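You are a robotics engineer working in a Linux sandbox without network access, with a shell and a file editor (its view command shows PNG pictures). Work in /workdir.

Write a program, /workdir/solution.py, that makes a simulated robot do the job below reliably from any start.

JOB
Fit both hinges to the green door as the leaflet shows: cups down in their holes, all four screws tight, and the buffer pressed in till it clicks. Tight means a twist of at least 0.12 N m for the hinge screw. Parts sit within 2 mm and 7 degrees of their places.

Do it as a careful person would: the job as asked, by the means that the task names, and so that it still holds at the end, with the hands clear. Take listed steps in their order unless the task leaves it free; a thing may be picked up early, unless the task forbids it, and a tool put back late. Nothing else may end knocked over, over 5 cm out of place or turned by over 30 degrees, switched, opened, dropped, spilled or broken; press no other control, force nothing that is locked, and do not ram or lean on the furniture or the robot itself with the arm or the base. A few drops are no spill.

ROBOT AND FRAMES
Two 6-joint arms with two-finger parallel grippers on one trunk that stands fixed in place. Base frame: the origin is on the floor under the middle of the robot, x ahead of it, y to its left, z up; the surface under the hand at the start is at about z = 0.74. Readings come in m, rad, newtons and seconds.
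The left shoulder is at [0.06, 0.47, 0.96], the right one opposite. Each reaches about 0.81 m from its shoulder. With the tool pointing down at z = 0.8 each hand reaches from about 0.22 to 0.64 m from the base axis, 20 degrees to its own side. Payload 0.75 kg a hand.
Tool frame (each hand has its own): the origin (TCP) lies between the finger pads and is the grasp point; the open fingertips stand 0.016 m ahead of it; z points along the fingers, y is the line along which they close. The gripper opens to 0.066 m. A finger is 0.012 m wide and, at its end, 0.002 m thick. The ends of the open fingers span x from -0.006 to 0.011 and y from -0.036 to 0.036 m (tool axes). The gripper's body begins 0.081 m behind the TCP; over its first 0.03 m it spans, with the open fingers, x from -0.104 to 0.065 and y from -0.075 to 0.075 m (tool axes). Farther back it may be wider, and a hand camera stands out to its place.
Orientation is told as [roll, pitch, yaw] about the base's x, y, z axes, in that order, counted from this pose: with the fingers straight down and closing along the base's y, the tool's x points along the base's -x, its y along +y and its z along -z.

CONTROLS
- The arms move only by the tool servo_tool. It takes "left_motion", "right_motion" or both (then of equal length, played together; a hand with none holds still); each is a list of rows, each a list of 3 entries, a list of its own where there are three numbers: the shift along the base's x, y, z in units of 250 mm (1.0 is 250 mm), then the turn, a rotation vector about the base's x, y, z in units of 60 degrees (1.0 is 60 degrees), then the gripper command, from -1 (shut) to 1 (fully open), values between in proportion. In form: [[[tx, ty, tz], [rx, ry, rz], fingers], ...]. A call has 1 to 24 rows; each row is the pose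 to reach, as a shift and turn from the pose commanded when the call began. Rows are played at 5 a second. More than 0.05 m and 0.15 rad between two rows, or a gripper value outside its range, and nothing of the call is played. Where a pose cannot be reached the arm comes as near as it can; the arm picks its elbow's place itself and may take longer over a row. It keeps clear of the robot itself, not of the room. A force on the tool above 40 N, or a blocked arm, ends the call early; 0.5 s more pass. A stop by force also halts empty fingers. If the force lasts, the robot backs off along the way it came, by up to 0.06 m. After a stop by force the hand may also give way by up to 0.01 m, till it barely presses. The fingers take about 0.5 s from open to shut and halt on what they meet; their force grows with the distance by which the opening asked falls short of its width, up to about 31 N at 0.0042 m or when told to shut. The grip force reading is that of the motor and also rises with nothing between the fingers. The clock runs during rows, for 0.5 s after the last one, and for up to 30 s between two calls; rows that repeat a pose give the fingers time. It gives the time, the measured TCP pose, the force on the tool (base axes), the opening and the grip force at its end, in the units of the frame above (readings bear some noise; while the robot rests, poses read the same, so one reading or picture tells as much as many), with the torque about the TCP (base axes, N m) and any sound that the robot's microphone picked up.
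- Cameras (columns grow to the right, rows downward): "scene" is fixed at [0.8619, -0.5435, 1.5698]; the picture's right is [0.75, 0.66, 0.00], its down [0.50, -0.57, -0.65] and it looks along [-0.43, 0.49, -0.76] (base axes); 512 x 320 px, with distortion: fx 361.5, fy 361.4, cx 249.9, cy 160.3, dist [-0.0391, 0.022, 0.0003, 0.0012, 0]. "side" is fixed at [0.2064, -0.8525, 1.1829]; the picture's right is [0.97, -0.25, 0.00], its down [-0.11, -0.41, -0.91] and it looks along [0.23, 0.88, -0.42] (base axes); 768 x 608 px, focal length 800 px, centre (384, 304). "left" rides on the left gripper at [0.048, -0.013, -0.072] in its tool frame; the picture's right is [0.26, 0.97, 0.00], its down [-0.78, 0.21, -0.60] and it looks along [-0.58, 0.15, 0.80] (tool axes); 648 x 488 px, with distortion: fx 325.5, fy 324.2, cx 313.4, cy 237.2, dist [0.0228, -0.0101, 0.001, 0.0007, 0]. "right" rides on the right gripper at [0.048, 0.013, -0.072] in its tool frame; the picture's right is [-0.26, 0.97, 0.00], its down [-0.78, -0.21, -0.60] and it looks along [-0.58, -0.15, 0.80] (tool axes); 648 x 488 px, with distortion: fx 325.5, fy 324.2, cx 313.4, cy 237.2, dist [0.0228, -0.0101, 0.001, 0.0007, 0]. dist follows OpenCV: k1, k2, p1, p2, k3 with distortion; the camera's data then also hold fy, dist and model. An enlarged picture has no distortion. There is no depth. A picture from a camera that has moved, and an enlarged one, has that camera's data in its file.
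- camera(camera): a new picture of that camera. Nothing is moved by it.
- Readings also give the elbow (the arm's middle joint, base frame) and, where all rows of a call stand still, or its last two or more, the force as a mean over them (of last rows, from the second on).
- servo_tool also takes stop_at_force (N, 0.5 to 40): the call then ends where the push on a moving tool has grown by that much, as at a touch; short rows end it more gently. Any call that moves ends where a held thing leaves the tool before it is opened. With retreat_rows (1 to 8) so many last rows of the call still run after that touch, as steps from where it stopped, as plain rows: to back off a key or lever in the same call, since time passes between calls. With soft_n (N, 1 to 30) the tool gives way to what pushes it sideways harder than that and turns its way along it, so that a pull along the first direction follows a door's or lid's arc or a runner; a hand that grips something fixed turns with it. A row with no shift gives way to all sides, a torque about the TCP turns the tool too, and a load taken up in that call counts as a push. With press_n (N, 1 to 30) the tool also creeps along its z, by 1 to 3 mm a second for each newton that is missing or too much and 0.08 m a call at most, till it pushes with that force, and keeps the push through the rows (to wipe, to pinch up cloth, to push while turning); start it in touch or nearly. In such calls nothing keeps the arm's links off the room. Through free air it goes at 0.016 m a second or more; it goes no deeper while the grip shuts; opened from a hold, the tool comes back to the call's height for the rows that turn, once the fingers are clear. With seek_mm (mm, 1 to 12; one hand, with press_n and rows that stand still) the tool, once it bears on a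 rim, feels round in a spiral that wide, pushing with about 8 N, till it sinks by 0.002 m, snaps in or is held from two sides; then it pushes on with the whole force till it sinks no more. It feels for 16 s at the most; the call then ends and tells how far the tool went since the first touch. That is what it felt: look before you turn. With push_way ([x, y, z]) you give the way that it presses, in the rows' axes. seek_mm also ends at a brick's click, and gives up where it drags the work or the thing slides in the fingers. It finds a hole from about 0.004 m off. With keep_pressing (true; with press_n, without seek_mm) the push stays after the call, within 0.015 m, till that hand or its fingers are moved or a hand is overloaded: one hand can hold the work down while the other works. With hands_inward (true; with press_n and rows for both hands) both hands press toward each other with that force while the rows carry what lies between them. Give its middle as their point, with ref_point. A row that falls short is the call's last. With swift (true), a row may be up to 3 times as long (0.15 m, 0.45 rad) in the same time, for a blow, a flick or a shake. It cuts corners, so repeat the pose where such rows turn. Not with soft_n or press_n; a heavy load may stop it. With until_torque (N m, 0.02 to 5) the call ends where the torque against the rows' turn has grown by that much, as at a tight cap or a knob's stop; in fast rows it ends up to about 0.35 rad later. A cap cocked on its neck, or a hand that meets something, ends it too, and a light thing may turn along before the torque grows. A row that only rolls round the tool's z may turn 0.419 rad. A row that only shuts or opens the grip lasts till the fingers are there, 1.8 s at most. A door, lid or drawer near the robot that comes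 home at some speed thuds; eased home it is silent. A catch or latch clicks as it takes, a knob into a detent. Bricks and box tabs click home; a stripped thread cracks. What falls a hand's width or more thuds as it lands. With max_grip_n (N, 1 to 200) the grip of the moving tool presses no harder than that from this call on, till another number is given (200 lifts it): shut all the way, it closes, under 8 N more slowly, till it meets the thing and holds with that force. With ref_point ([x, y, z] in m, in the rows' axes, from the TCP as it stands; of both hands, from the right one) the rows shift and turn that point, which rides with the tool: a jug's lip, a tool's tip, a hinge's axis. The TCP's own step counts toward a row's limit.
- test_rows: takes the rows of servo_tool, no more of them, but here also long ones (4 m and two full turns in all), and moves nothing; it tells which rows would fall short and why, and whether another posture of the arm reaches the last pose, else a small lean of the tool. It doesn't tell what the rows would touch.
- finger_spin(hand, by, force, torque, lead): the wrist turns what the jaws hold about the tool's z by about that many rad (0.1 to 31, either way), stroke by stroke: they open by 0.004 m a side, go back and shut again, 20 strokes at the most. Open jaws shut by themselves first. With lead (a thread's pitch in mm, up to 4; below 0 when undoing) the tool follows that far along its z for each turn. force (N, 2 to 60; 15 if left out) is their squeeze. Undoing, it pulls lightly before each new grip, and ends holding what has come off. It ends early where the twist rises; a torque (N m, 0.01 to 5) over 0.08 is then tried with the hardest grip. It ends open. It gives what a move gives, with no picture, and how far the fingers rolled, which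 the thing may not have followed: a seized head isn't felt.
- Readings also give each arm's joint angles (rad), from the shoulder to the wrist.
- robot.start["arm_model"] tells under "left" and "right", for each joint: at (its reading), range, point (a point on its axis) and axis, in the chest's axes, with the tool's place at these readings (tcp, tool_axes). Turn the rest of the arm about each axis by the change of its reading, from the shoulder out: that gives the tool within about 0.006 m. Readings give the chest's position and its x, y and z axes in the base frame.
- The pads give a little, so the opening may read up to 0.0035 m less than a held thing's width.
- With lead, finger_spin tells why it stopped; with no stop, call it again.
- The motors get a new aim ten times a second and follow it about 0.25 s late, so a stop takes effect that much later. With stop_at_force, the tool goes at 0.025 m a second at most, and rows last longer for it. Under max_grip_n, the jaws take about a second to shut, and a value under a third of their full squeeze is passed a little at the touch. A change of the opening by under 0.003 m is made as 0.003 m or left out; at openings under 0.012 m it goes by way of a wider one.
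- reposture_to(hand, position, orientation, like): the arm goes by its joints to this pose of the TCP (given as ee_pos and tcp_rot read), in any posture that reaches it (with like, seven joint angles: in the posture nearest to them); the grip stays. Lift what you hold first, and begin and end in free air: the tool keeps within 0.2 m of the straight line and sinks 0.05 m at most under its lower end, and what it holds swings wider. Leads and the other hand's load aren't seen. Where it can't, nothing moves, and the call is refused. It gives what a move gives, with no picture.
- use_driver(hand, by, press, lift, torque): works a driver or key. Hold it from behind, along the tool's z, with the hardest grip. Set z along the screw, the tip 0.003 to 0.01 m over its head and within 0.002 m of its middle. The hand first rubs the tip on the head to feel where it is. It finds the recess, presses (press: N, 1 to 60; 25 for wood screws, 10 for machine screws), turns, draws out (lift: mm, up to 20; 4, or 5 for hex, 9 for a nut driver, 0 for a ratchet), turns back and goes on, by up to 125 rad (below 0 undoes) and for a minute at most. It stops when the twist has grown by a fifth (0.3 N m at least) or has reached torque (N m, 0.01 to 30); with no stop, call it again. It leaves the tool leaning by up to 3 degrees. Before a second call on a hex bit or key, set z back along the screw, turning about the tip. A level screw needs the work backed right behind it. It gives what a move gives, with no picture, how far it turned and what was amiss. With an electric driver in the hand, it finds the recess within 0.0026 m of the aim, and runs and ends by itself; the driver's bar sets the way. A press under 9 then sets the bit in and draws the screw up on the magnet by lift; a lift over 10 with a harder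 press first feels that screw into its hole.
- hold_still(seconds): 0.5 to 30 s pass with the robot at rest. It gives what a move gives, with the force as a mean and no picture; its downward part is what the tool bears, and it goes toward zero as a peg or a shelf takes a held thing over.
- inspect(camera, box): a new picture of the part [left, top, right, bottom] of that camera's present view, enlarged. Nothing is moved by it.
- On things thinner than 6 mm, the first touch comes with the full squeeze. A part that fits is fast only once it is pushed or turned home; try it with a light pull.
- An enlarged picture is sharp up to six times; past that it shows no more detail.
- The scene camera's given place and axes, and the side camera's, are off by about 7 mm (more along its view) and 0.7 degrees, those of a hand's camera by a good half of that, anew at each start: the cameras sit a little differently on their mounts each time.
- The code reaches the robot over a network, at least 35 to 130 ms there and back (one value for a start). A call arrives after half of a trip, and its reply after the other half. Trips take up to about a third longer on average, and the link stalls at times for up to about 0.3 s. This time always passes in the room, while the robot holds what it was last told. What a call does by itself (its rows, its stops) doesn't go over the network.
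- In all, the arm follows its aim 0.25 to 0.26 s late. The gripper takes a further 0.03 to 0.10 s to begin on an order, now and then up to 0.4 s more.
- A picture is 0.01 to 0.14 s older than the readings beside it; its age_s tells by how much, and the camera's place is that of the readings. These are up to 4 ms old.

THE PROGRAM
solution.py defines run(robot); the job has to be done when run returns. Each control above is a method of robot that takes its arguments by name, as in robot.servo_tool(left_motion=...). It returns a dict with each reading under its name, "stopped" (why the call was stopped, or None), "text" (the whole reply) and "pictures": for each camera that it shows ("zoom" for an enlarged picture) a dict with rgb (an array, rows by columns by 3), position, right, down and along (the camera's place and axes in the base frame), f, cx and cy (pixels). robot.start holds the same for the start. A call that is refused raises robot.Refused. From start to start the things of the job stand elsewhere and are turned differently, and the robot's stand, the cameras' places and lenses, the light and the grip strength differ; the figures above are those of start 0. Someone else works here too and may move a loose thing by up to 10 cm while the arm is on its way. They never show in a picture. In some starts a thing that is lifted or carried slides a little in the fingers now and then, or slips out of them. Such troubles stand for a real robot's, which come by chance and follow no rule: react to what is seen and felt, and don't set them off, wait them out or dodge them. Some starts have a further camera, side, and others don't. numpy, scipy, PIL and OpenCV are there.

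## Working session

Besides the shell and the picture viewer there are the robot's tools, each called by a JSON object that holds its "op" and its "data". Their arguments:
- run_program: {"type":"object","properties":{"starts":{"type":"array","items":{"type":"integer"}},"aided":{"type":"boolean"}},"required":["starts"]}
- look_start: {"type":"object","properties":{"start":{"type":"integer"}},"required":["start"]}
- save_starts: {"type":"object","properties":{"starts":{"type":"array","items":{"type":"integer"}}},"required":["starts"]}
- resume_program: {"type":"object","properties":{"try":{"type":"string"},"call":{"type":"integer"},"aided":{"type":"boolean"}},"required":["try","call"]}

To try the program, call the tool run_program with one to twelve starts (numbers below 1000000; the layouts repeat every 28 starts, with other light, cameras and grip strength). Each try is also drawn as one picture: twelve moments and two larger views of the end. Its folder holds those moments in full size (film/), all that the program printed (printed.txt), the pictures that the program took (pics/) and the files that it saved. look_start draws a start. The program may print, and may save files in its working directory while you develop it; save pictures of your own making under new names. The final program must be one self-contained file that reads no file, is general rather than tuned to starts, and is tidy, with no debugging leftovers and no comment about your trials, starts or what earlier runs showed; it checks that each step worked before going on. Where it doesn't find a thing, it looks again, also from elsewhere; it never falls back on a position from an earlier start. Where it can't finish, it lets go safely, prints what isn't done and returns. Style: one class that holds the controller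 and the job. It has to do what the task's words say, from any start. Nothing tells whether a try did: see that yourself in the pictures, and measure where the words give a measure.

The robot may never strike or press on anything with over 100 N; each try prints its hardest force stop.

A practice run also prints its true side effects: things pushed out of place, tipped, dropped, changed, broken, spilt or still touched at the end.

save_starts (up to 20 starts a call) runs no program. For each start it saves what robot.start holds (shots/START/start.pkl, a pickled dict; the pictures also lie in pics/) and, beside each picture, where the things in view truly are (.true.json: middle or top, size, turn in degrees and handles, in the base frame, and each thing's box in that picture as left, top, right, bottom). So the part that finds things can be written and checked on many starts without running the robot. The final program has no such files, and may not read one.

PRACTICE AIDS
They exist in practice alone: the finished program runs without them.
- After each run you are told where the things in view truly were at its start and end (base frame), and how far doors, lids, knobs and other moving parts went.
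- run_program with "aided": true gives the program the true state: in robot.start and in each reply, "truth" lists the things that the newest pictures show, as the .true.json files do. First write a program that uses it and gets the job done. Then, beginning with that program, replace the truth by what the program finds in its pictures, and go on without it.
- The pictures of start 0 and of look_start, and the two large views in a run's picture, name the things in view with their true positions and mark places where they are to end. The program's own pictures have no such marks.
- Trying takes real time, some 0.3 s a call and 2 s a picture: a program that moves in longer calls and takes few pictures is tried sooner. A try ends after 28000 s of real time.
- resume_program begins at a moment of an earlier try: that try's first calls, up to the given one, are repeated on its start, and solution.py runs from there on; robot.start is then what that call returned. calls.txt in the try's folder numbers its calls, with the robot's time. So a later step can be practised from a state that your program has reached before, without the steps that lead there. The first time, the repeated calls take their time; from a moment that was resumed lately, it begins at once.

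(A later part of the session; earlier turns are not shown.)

```bash
cd /workdir; wc -l src/*.py; cat build.sh
```

```text
   254 src/a_geometry.py
   237 src/b_shapes.py
   267 src/c_vision.py
   224 src/d_motion.py
   418 src/e_look.py
   229 src/f_handle.py
   349 src/g_job.py
  1978 total
#!/bin/bash
cd /workdir; cat src/[a-z]_*.py > dev/sol.py
```

```bash
cd /workdir; cat src/a_*.py src/b_*.py
```

```text
"""Fit two concealed hinges, their four screws and a buffer to the green door.

The hand cameras find everything by matching shapes, and the door serves as the target on
which both arms are calibrated.  Whatever one grip cannot bring to its place is laid down on
the door and taken again, by either arm.  Screws are stood in their pilot holes with the
fingers and run in with the electric driver, which starts when it is pushed.

Poses are 4 x 4 matrices in the base frame, lengths are in metres, shapes are drawn in mm.
"""
from collections import Counter
from contextlib import suppress
from types import SimpleNamespace as Record

import cv2
import numpy as np
from numpy.linalg import inv, norm
from scipy.ndimage import distance_transform_edt
from scipy.optimize import least_squares
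from scipy.spatial import ConvexHull
from scipy.spatial.transform import Rotation

MM, DEG = 1e-3, np.pi / 180
UP = np.array([0.0, 0.0, 1.0])
TABLE = 0.74


# ---------------------------------------------------------------------------------- geometry

def shift(*offset):
    pose = np.eye(4)
    pose[:3, 3] = np.hstack(offset)
    return pose


def turn(*vector):
    pose = np.eye(4)
    pose[:3, :3] = cv2.Rodrigues(np.hstack(vector).astype(float))[0]
    return pose


def rx(angle):
    return turn(angle, 0, 0)


def ry(angle):
    return turn(0, angle, 0)


def rz(angle):
    return turn(0, 0, angle)


def twist(x):
    """Pose from a rotation vector and a shift."""
    return shift(x[3:]) @ turn(x[:3])


def untwist(pose):
    return np.r_[Rotation.from_matrix(pose[:3, :3]).as_rotvec(), pose[:3, 3]]


def carry(pose, points):
    return np.asarray(points, float) @ pose[:3, :3].T + pose[:3, 3]


def offset(a, b, point=(0, 0, 0)):
    """Shift of a riding point, then turn, in base axes, that lead from pose a to pose b."""
    return np.r_[carry(b, point) - carry(a, point), untwist(b @ inv(a))[:3]]


def heading(pose):
    return np.arctan2(pose[1, 0], pose[0, 0])


def circle(count):
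    return np.arange(count) * 2 * np.pi / count


def box_distance(points, pose, half):
    d = abs((points - pose[:3, 3]) @ pose[:3, :3]) - half
    return norm(np.maximum(d, 0), axis=-1) + np.minimum(d.max(-1), 0)


# -------------------------------------------------------------------------------------- arms

SIDES = {"left": 1, "right": -1}
SHOULDER = np.array([0.06, 0.47, 0.96])
ELBOW, FOREARM, HAND = np.array([0.05955, 0.0, 0.3]), 0.3, 0.1997
ELBOW_SET = np.arctan2(ELBOW[0], ELBOW[2])
LOWEST = np.array([-3.054, -1.815, 0.035, -3.054, -1.8326, -3.054])
HIGHEST = np.array([3.054, 1.2217, 3.1067, 3.054, 2.199, 3.054])
JOINT_AXES = (2, 1, 1, 2, 1, 2)
MASSES = ((0.8, (0.02, 0, 0.2)), (0.32, (0, 0, 0.1)), (0.41, (0, 0, 0.05)),
          (0.12, (0, 0, 0.05)), (0.6, (-0.015, 0, -0.095)))
GIVE = np.array([3, 3.05, 2.8, 5, 5, 5]) * 1e-3          # rad per N m at each joint
PARKED = np.array([0.1, -0.9, 2.3, 0.0, 1.3, 0.0])
DOWN = ry(np.pi)                                         # the tool with its fingers down
CAMERA = {"left": twist([-0.5439, -0.4187, 1.2643, 0.04828, -0.01277, -0.07266]),
          "right": twist([-0.4485, -0.5827, 1.7593, 0.04824, 0.01277, -0.07203])}
OPEN, PAD = 0.066, 0.0035                                # widest opening; pads' middle in x
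BODY = [(shift(-0.03, 0, 0.805), np.array([0.22, 0.66, 0.035]))] + [
    (shift(0.06, y, 0.9), np.array([0.08, 0.08, 0.1])) for y in (-0.47, 0.47)]


def senses(side):
    return np.array([-side, 1, 1, -side, 1, -side])


def frames(side, joints):
    """Poses of the six links for any stack of joint angles; the last one is the tool."""
    angles = np.asarray(joints) * senses(side)
    origins = (SHOULDER * [1, side, 1], 0 * UP, ELBOW, 0.2 * UP, 0.1 * UP, HAND * UP)
    pose, poses = np.eye(4), []
    for j, (axis, origin) in enumerate(zip(JOINT_AXES, origins)):
        link = np.tile(shift(origin), angles.shape[:-1] + (1, 1))
        a, b = (axis + 1) % 3, (axis + 2) % 3
        link[..., a, a] = link[..., b, b] = np.cos(angles[..., j])
        link[..., b, a] = np.sin(angles[..., j])
        link[..., a, b] = -link[..., b, a]
        pose = pose @ link
        poses.append(pose)
    return poses


def forward(side, joints):
    return frames(side, joints)[-1]


def jacobian(side, joints, point=(0, 0, 0), link=5):
    poses = np.array(frames(side, joints))
    axes = poses[range(6), :3, JOINT_AXES] * senses(side)[:, None]
    axes[link + 1:] = 0
    return np.hstack([np.cross(axes, carry(poses[link], point) - poses[:, :3, 3]), axes]).T


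def gravity(side, joints, load):
    """Torque of the arm's own weight and its load about each joint."""
    masses = [*enumerate(MASSES, 1), (5, (load, (0, 0, 0)))]
    return sum(-9.81 * m * jacobian(side, joints, at, link)[2] for link, (m, at) in masses)


def nearest(side, tool, joints):
    """Joint angles for a tool pose close to the given ones."""
    for _ in range(6):
        jac = jacobian(side, joints)
        error = offset(forward(side, joints), tool)
        joints = joints + np.linalg.solve(jac.T @ jac + 1e-6 * np.eye(6), jac.T @ error)
    return joints


def inverse(side, tools):
    """Both wrist postures for a stack of tool poses, and how awkward each one is."""
    x, y, z = np.moveaxis(tools[..., :3, 3] - HAND * tools[..., :3, 2] - SHOULDER * [1, side, 1], -1, 0)
    upper, waist = norm(ELBOW), np.arctan2(y, x)
    bend = np.arccos(np.clip((x * x + y * y + z * z - upper ** 2 - FOREARM ** 2) / (2 * upper * FOREARM), -1, 1))
    lift = np.arctan2(np.hypot(x, y), z) - np.arctan2(FOREARM * np.sin(bend), upper + FOREARM * np.cos(bend))
    c, s, cp, sp = np.cos(waist), np.sin(waist), np.cos(lift + bend), np.sin(lift + bend)
    forearm = np.stack([c * cp, s * cp, -sp, -s, c, 0 * c, c * sp, s * sp, cp], -1).reshape(x.shape + (3, 3))
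    m = forearm @ tools[..., :3, :3]
    joints = np.array([np.stack([waist, lift - ELBOW_SET, bend + ELBOW_SET,
                                 np.arctan2(k * m[..., 1, 2], k * m[..., 0, 2]),
                                 k * np.arccos(np.clip(m[..., 2, 2], -1, 1)),
                                 np.arctan2(k * m[..., 2, 1], -k * m[..., 2, 0])], -1)
                       for k in (1, -1)]) * senses(side)
    room = (np.minimum(joints - LOWEST, HIGHEST - joints) + [0, 0.1, 1, 0, 0, 0]).min(-1)
    strain = (shortfall(bend, 1.0, 0.4) * 2 + shortfall(np.pi - bend, 0.9, 0.5)
              + shortfall(room, 0.4, 0.14) + shortfall(abs(joints[..., 4]), 0.5, 0.22))
    return joints, strain


def shortfall(value, easy, least):
    """Cost that is zero above easy, one at least and infinite below it."""
    return np.where(value < least, np.inf, (np.maximum(easy - value, 0) / (easy - least)) ** 2)


def hand_balls(opening):
    """Spheres (x, y, z, radius) in the tool frame that cover the fingers, gripper and camera."""
    balls = [[tip + (root - tip) * f, s * (opening / 2 + 0.001 + 0.016 * f), 0.015 - 0.069 * f, 0.0002 + 0.0145 * f]
             for s in (1, -1) for tip, root in ((-0.001, -0.02), (0.008, 0.021))
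             for f in (0, 0.07, 0.15, 0.25, 0.38, 0.52, 0.68, 0.85, 1)]
    balls += [[x, s * (opening / 2 + 0.017), -0.069, 0.019] for x in (-0.01, 0.01) for s in (1, -1)]
    balls += [[x, y, -0.09, 0.023] for x in (-0.007, 0.007) for y in np.linspace(-0.064, 0.064, 8)]
    balls += [[0.052, y, -0.086, 0.021] for y in (-0.013, 0.013)]
    balls += [[x, y, z, 0.024] for x, z in ((-0.098, -0.117), (-0.076, -0.128), (-0.052, -0.128))
              for y in (-0.01, 0.01)]
    return np.array(balls + [[-0.008, 0, -0.118, 0.035], [0, 0, -0.155, 0.037], [0, 0, -0.195, 0.039]])


def spread(poses, balls):
    return balls[:, :3] @ np.swapaxes(poses[..., :3, :3], -1, -2) + poses[..., None, :3, 3]


def clearance(side, joints, balls, boxes):
    """Least distance of hand and forearm from the table and the boxes, for each posture."""
    poses = frames(side, joints)
    forearm = np.array([[0, 0, z, 0.036] for z in np.arange(0.04, 0.29, 0.04)])
    points = np.concatenate([spread(poses[5], balls), spread(poses[2], forearm)], -2)
    radii = np.r_[balls[:, 3], forearm[:, 3]]
    distance = points[..., 2] - TABLE
    for pose, half in BODY + boxes:
        close = ((points - pose[:3, 3]) ** 2).sum(-1) < (norm(half) + 0.08) ** 2
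        distance[close] = np.minimum(distance[close], box_distance(points[close], pose, half))
    return (distance - radii).min(-1)


def between(a, b, step):
    """Postures on the way from a to b; while the wrist is nearly straight, only its pitch moves."""
    pitch = np.linspace(a[4], b[4], 100)
    progress = np.r_[0, np.cumsum(np.clip(abs(pitch[1:]) - 0.11, 1e-4, 0.15))]
    path = a + np.outer(progress / progress[-1], b - a)
    path[:, 4] = pitch
    length = np.r_[0, np.cumsum(abs(np.diff(path, axis=0)).max(1) + 1e-9)]
    marks = np.linspace(0, length[-1], int(length[-1] / step) + 2)[1:]
    return np.array([np.interp(marks, length, angles) for angles in path.T]).T


def route(start, goal, room, rng, margin=0.025):
    """Corners of a free path in joint space, found with two random trees, or None."""
    ends = np.array([start, goal])
    tight = room(ends) - 0.002

    def free(a, b):
        joints = between(a, b, 0.03)
        needed = (tight + 0.06 * abs(joints[:, None] - ends).max(2)).min(1)
        return (room(joints) > np.minimum(needed, margin)).all()

    def branch(tree, i):
        return [] if i < 0 else branch(tree, tree[i][1]) + [tree[i][0]]

    if free(start, goal):
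        return [start, goal]
    trees = [[(start, -1)], [(goal, -1)]]
    for count in range(1200):
        scatter = rng.normal(0, 0.15 + count / 1000, 6) * [0.5, 1, 1, 1, 1, 1] - [0, 0.15, 0.1, 0, 0, 0]
        new = np.clip(start + (goal - start) * rng.random() + scatter, LOWEST + 0.15, HIGHEST - 0.15)
        new[2] = np.clip(new[2], 0.6, 2.75)
        for second, tree in enumerate(trees[::1 - 2 * (count % 2)]):
            i = np.argmin(norm([node - new for node, _ in tree], axis=1))
            step = new - tree[i][0]
            new = new if second else tree[i][0] + step * min(1, 0.6 / abs(step).max())
            new[4] = np.copysign(max(abs(new[4]), 0.3), new[4])
            if not free(tree[i][0], new):
                break
            tree.append((new, i))
        else:
            path = branch(trees[0], len(trees[0]) - 1) + branch(trees[1], len(trees[1]) - 1)[-2::-1]
            corners = [0]
            while corners[-1] < len(path) - 1:
                i = corners[-1]
                corners.append(next(j for j in range(len(path) - 1, i, -1) if j == i + 1 or free(path[i], path[j])))
            return [path[i] for i in corners]
    return None


# ------------------------------------------------------------------------------------ shapes

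def lathe(*profile, at=(0, 0), sides=24):
    """Corners of a body turned about z from (radius, height) pairs."""
    return MM * np.array([[at[0] + r * np.cos(a), at[1] + r * np.sin(a), z]
                          for r, z in profile for a in circle(sides)])


def cuboid(xs, ys, zs, rounding=0.0):
    corners = np.array([[x, y, z] for x in xs for y in ys for z in zs], float)
    bulge = np.vstack([np.eye(3), (1 - np.eye(3)) * 0.707]) - 1
    points = corners[:, None] + np.sign(corners - corners.mean(0))[:, None] * rounding * bulge
    return MM * np.unique(points.reshape(-1, 3), axis=0)


def pinches(frames, leans, width, opening, depth, flips=(1, -1), cost=0.0, fine=True, slant=0.0):
    """Grips across each frame's y, the fingers leaning from its -z toward its x.

    With flip 1 the camera rides on the side of the frame's z, with -1 on the other.  Only
    fine grips serve to put a thing in its final place.
    """
    point = np.array([PAD, 0, depth * MM])
    return [Record(tool=frame @ ry(-lean * DEG) @ DOWN @ rz(np.pi * (flip * (lean or 1) > 0)) @ shift(-point),
                   point=point, span=width * MM, opening=opening * MM, cost=cost + slant * abs(lean), fine=fine)
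            for frame in frames for lean in leans for flip in flips]


def any_way(middle, rest, width, opening, depth):
    """Rough grips from all sides on a small thing that lies on its side; slanted ones cost more."""
    return [grip for angle in circle(16) for grip in
            pinches([shift(0, 0, middle * MM) @ inv(rest) @ rz(angle)], (0, 20, 40, 55), width, opening, depth,
                    cost=0.8 + 1.2 * np.sin(2 * angle) ** 2 + 0.5 * np.sin(angle) ** 2, fine=False)]


def touches(opening):
    """Tool poses that rest the lowest edge of the fingertips on the origin."""
    ends = np.array([[x, side * (opening / 2 + 0.001), 0.016] for x in (-0.0015, 0.009) for side in (1, -1)])
    result = []
    for lean in both_ways(8, 16, 24, 32, 40) + [0]:
        for azimuth in circle(16):
            tool = rz(azimuth) @ ry(lean * DEG) @ DOWN
            heights = carry(tool, ends)[:, 2]
            point = ends[heights < heights.min() + 0.001].mean(0)
            result.append(Record(tool=tool @ shift(-point), point=point, cost=abs(lean) / 60))
    return result


def shape(name, look, parts, marks=(), spacing=1.5 * MM, middle=None, flat=False, **more):
    """A rigid thing made of convex parts, with outlines (marks) drawn on its faces.

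    Its edges are kept as points with their direction and the normals of the two faces there.
    """
    rows, planes = [], []

    def add(a, b, first, second, outward, sharp):
        count = max(1, round(norm(b - a) / spacing))
        along = (b - a) / norm(b - a)
        outward = outward - along * (outward @ along)
        rows.extend(np.r_[a + (b - a) * (i + 0.5) / count, along, first, second, outward / norm(outward), sharp]
                    for i in range(count))

    for part in parts:
        hull = ConvexHull(part)
        planes.append(np.unique(hull.equations.round(6), axis=0))
        for i, (corners, neighbours) in enumerate(zip(hull.simplices, hull.neighbors)):
            for k, j in enumerate(neighbours):
                first, second = hull.equations[[i, j], :3]
                a, b = part[np.delete(corners, k)]
                if j > i and first @ second < 0.9999:
                    add(a, b, first, second, a - part.mean(0), look != "brass" and first @ second < 0.5)
    for outline, normal in marks:
        for a, b in zip(outline, np.roll(outline, -1, 0)):
            add(a, b, normal, normal, outline.mean(0) - a, True)
    rows, corners = np.array(rows), np.vstack(parts)
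    far = ((rows[:, :3] - rows[:, :3].mean(0)) ** 2).sum(1)
    hull = [rows[0, :3]]
    for _ in range(40):
        hull.append(rows[norm(rows[:, None, :3] - hull, axis=2).min(1).argmax(), :3])
    return Record(name=name, look=look, flat=flat, spacing=spacing, parts=parts, marks=list(marks), planes=planes, corners=corners, hull=np.array(hull),
                  points=rows[:, :3], along=rows[:, 3:6], first=rows[:, 6:9], second=rows[:, 9:12],
                  outward=rows[:, 12:15], sharp=rows[:, 15] > 0, weights=0.5 + 0.5 * far / far.mean(),
                  middle=np.array(middle) * MM if middle else (corners.min(0) + corners.max(0)) / 2,
                  size=norm(np.ptp(corners, axis=0)),
                  boxes=[(shift((p.min(0) + p.max(0)) / 2), np.ptp(p, axis=0) / 2) for p in parts], **more)


def resting(kind, attitude, x, y, level):
    """Pose of a thing turned as given, its middle over x, y and its lowest point on a level."""
    middle = carry(attitude, kind.middle)
    return shift(x - middle[0], y - middle[1], level - carry(attitude, kind.corners)[:, 2].min()) @ attitude


def attitudes(*angles):
    """Attitudes from a tilt and a roll about the thing's own z, in degrees."""
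    return [ry(tilt * DEG) @ rz(roll * DEG) for tilt, roll in angles]


def both_ways(*leans):
    return [sense * lean for lean in leans for sense in (1, -1)]


BOARD = 0.018                                             # thickness of the door and the flat blocks
CUPS = [shift(0.107, y, 0) for y in (-0.1148, 0.1148)]    # in the door's frame: x to its hinge edge
EYES = [np.array([-0.0095, y, 0]) for y in (-0.024, 0.024)]   # screw holes in the hinge's frame
CUP_DEPTH, CUP_RADIUS = 0.0115, 0.0177
PILOTS = [cup @ shift(eye) for cup in CUPS for eye in EYES]
BUFFER_HOLE = shift(-0.105, 0, 0)
RECESS = np.array([0, 0, 0.015])                          # where the bit's tip bears in a screw
TIGHT, HOME = -0.0115, -0.0095                            # depth of the tips of a tight screw and the pressed buffer
BUFFER_TOP = np.array([0, 0, 0.02])
REACH = 0.685                                             # of a cup from the nearer shoulder, seen from above

DOOR = shape(
    "door", "green", [cuboid((-130, 130), (-198.5, 198.5), (-18, 0))],
    [(lathe((17.7, 0), sides=48) + cup[:3, 3], UP) for cup in CUPS]
    + [(lathe((2.6, 0), sides=12) + carry(cup, eye), UP) for cup in CUPS for eye in EYES]
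    + [(lathe((4, 0), sides=16) + BUFFER_HOLE[:3, 3], UP)], spacing=2.5 * MM, flat=True, wells=[cup[:3, 3] for cup in CUPS])

HINGE = shape(
    "hinge", "any",
    [cuboid((11, 25.7), (-8.5, 8.5), (16.1, 74), 2.2),
     carry(shift(0.006, 0, 0) @ ry(20 * DEG), cuboid((-3.5, 3.5), (-6.8, 6.8), (0, 24))),
     lathe((15.6, -11.5), (17.1, -10), (17.1, 0), sides=32), lathe((20.2, 0), (20.2, 1.5), sides=32),
     cuboid((-18.1, -0.8), (17, 32.8), (0, 1.5)), cuboid((-18.1, -0.8), (-32.8, -17), (0, 1.5)),
     cuboid((-18.1, -13.8), (-17, 17), (0, 1.5))],
    [(lathe((3.5, 1.5), sides=16) + eye, UP) for eye in EYES] + [(lathe((14.3, 1.5), sides=32), UP)]
    + [(carry(shift(0.011, 0, z) @ ry(90 * DEG), lathe((3.4, 0), sides=16)), np.array([-1.0, 0, 0])) for z in (0.0378, 0.058)],
    rests=attitudes((0, 0), (90, 0), (90, 47), (90, -47), (114, 180)), places={0: 1.5, 1: 0},
    leanings=attitudes(*((13, roll) for roll in range(0, 360, 60)), (60, 0), (75, 0), (70, 47), (70, -47), (109, 90), (109, -90)),
    spins=both_ways(0, 12), round=False, mass=0.08, lift=0.035, back=0.05, wobble=0.07, reach=1.3, least=0.38,
    grips=pinches([shift(0.0184, 0, 0.058)], range(-85, 86, 10), 17, 44, 7)
    + pinches([shift(0.0184, 0, 0.058)], both_ways(*range(35, 146, 10)), 17, 44, 12, cost=0.3)
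    + pinches([shift(0.0184, 0, 0.062) @ rz(90 * DEG)], range(-85, 86, 10), 17, 44, 7, cost=0.4)
    + pinches([shift(0.0184, 0, 0.058) @ rz(roll * DEG) for roll in (43, -43)], range(35, 146, 10), 19, 44, 11, fine=False)
    + pinches([shift(0, 0, -0.005) @ rx(90 * DEG) @ ry(90 * DEG)], range(-120, 121, 20), 13, 32, 23, cost=1.2, fine=False)
    + pinches([shift(0, 0, -0.007) @ rz(roll * DEG) for roll in (0, 43, -43)], both_ways(115, 135, 155), 34, 52, 10, cost=1.5, fine=False)
    + pinches([shift(0.0184, 0, 0.036) @ rz(roll * DEG) for roll in (0, 43, -43)], (55, 75, 95, 115), 19, 36, 11, cost=0.7, fine=False))

SCREW = shape(
    "screw", "brass", [lathe((5.5, 13), (5.5, 15.8), (4.3, 17)), lathe((2.2, 0), (2.9, 0.9), (2.9, 13))],
    spacing=0.7 * MM, rests=[ry(76.7 * DEG), ry(np.pi)], places={0: 0}, spins=range(0, 360, 15), round=True, mass=0,
    leanings=[np.eye(4)], mouth=0.0011, wobble=0.2, reach=0.6, least=0.45, lift=0.025, back=0.035,
    grips=pinches([shift(0, 0, 0.0145)], range(32, 73, 5), 10, 24, 13, (-1,), -0.6, slant=0.02)
    + pinches([shift(0, 0, 0.0145) @ rx(skew * DEG) for skew in both_ways(14)], range(32, 73, 5), 10, 24, 13, (-1,), 0.2, slant=0.02)
    + any_way(9, ry(76.7 * DEG), 12.5, 27, 13.5) + pinches([shift(0, 0, 0.0135)], (125, 140), 10, 24, 13, fine=False))

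BUFFER = shape(
    "buffer", "white", [lathe((8, 9.5), (8, 16.5), (5.8, 20)), lathe((3, 0), (4, 2), (4, 9.5))],
    spacing=0.9 * MM, rests=[ry(90 * DEG), ry(np.pi)], places={0: 0}, spins=range(0, 360, 15), round=True, mass=0,
    leanings=[np.eye(4)], mouth=-0.0004, wobble=0.2, reach=0.6, least=0.45, lift=0.025, back=0.035,
    grips=pinches([shift(0, 0, 0.014)], range(35, 81, 5), 14, 28, 12, (-1,), -0.6, slant=0.02)
    + any_way(11, ry(90 * DEG), 15, 30, 12) + pinches([shift(0, 0, 0.014)], (125, 140), 14, 28, 12, fine=False))

DRIVER = shape(
    "driver", "any",
    [cuboid((-21, 21), (-21, 21), (112.3, 220.4), 5.5), lathe((7.5, 86), (15, 100), (15, 112.3)),
     cuboid((-31.3, 21), (-3.7, 3.7), (98, 106)), lathe((0.8, 0), (3.1, 6), (3.1, 86), sides=12)],
    [(MM * np.array([[-13.5, y, 125.4], [13.5, y, 125.4], [13.5, y, 190.5], [-13.5, y, 190.5]]),
      np.array([0, y / 21, 0])) for y in (-21, 21)],
    spacing=2 * MM, middle=(0, 0, 150), rests=[ry(90 * DEG), rx(90 * DEG), rx(-90 * DEG)], places={0: 0}, spins=both_ways(0, 12, 24), round=False, mass=0.37,
    leanings=[], wobble=0.09, reach=2, least=0.42, lift=0.03, back=0.05,
    grips=[grip for spin, cost in ((0, 0), (90, 0.5)) for flip in (1, -1) for lean in (55, 65, 75, 85, 95, 110, 125) for grip in
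           pinches([shift(0, 0, 0.15) @ rz(spin * DEG)], both_ways(lean), 42, 66, 6, (flip,), cost + max(85 - lean, 0) / 25, flip == 1)])

HANDLE = lathe(*((17, z) for z in range(114, 220, 20)), sides=8)          # points within the driver's handle
BIT = shape("bit", "any", DRIVER.parts, spacing=0.8 * MM, flat=True)      # for close views of the driver's front
BLOCK_ALONE = shape("block", "any", [cuboid((-35, 35), (-137, 53), (-6, 64))], [(lathe((5, 64)), UP)], spacing=2 * MM)
TOOL_BLOCK = shape("tool block", "tan", BLOCK_ALONE.parts + [lathe((16, 64), (16, 190), at=(0, -84), sides=8)], spacing=1)
HINGE_BLOCK = shape("hinge block", "tan", [cuboid((-100, 100), (-55, 55), (0, 18))], spacing=4 * MM, flat=True, wells=[(-0.05, 0, 0), (0.05, 0, 0)])
SCREW_BLOCK = shape("screw block", "tan", [cuboid((-70, 70), (-45, 45), (0, 18))], spacing=4 * MM, flat=True, wells=[])
LEAFLET = shape("leaflet", "white", [carry(ry(-61 * DEG), cuboid((0, 305), (-204, 204), (-4, 0))),
                                     cuboid((0, 170), (-204, 204), (0, 3))], spacing=6 * MM)
LEAFLET.boxes[0] = ry(-61 * DEG) @ shift(0.152, 0, -0.03), np.array([0.155, 0.205, 0.032])
TRIES = 7                                                 # for each step of the job
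DRAW = 0.08                                               # lift that frees the driver from its block
REGRIP = 2.5                                              # cost of laying a thing down and taking it again
SURVEY = ((0.5, 0.0, -45, 15, 0), (0.62, 0.15, -30, 20, 1.5), (0.68, 0.38, -10, 20, -1.5), (0.45, 0.5, 20, 5, 0),
          (0.42, 0.22, -45, 5, 2.3))                      # for the left arm: x, y, azimuth, tilt, wrist roll
CLOSER = ((0.08, 0.1, 50, 0), (0.05, 0, 45, 2.4), (-0.06, 0.08, 30, -2.4))     # on the door: x, y, tilt, wrist roll
SPOTS = [(x, y) for x in (-0.09, -0.04, 0.02) for y in (-0.16, -0.11, -0.06, 0, 0.05, 0.11, 0.16)
         if norm([x + 0.105, y]) > 0.04 and (x < -0.05 or y > -0.08)]     # on the door, clear of holes and label


def search(*radii):
    """Sideways offsets at which to feel for a hole: its middle a few times, then rings round it."""
    return [0 * UP] * 4 + [carry(rz(angle), [far, 0, 0]) for i, far in enumerate(radii) for angle in circle(6 + 4 * i)]


def overreach(door):
    """By how much a cup lies beyond the easy reach of the nearer arm."""
    cups = (door @ CUPS)[:, :2, 3]
    return norm(abs(cups) - SHOULDER[:2], axis=1).max() - REACH


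def unseen(height):
    """Stands in for all that has not been seen yet, up to a height over the table."""
    return new(shape("unseen", "any", [cuboid((350, 1300), (-900, 900), (0, height / MM))], spacing=1), shift(0, 0, TABLE))


def new(kind, pose):
    """A thing; seat is its place in the door's frame once it is fitted."""
    return Record(kind=kind, pose=pose, seat=None, fast=False, lost=False, misses=0, failed=[], score=0)


def canonical(kind, pose):
    """A round thing's pose, rolled so that its x points down as far as it can."""
    return pose @ rz(np.arctan2(-pose[2, 1], -pose[2, 0])) if kind.round else pose


def at_rest(kind, pose):
    """The pose turned exactly to the usual way of resting that it is close to, or None."""
    pose = canonical(kind, pose)
    middle = carry(pose, kind.middle)
    for rest in kind.rests:
        tilt = np.cross(pose[:3, :3] @ rest[2, :3], UP)
        if norm(tilt) < kind.wobble and pose[2, :3] @ rest[2, :3] > 0:
            return shift(middle) @ turn(tilt) @ shift(-middle) @ pose
    return None


def rolled(pose, degrees=range(0, 360, 15)):
    return np.array([pose @ rz(angle * DEG) for angle in degrees])


def stances(thing):
    """Poses in which a thing may be gripped: one that stands turns into the closing fingers."""
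    pose = canonical(thing.kind, thing.pose)
    spins = np.array(thing.kind.spins if abs(pose[2, 2]) > 0.95 else [0])
    return rolled(pose, spins), (not thing.kind.round) * abs(spins) / 30


def runs(kind, tools, lift):
    """For each tool pose at a thing: that pose, the pose drawn back, and the pose lifted."""
    return np.stack([shift(0, 0, 0.004) @ tools, shift(0, 0, 0.004) @ tools @ shift(0, 0, -kind.back),
                     shift(0, 0, lift) @ tools], -3)
```

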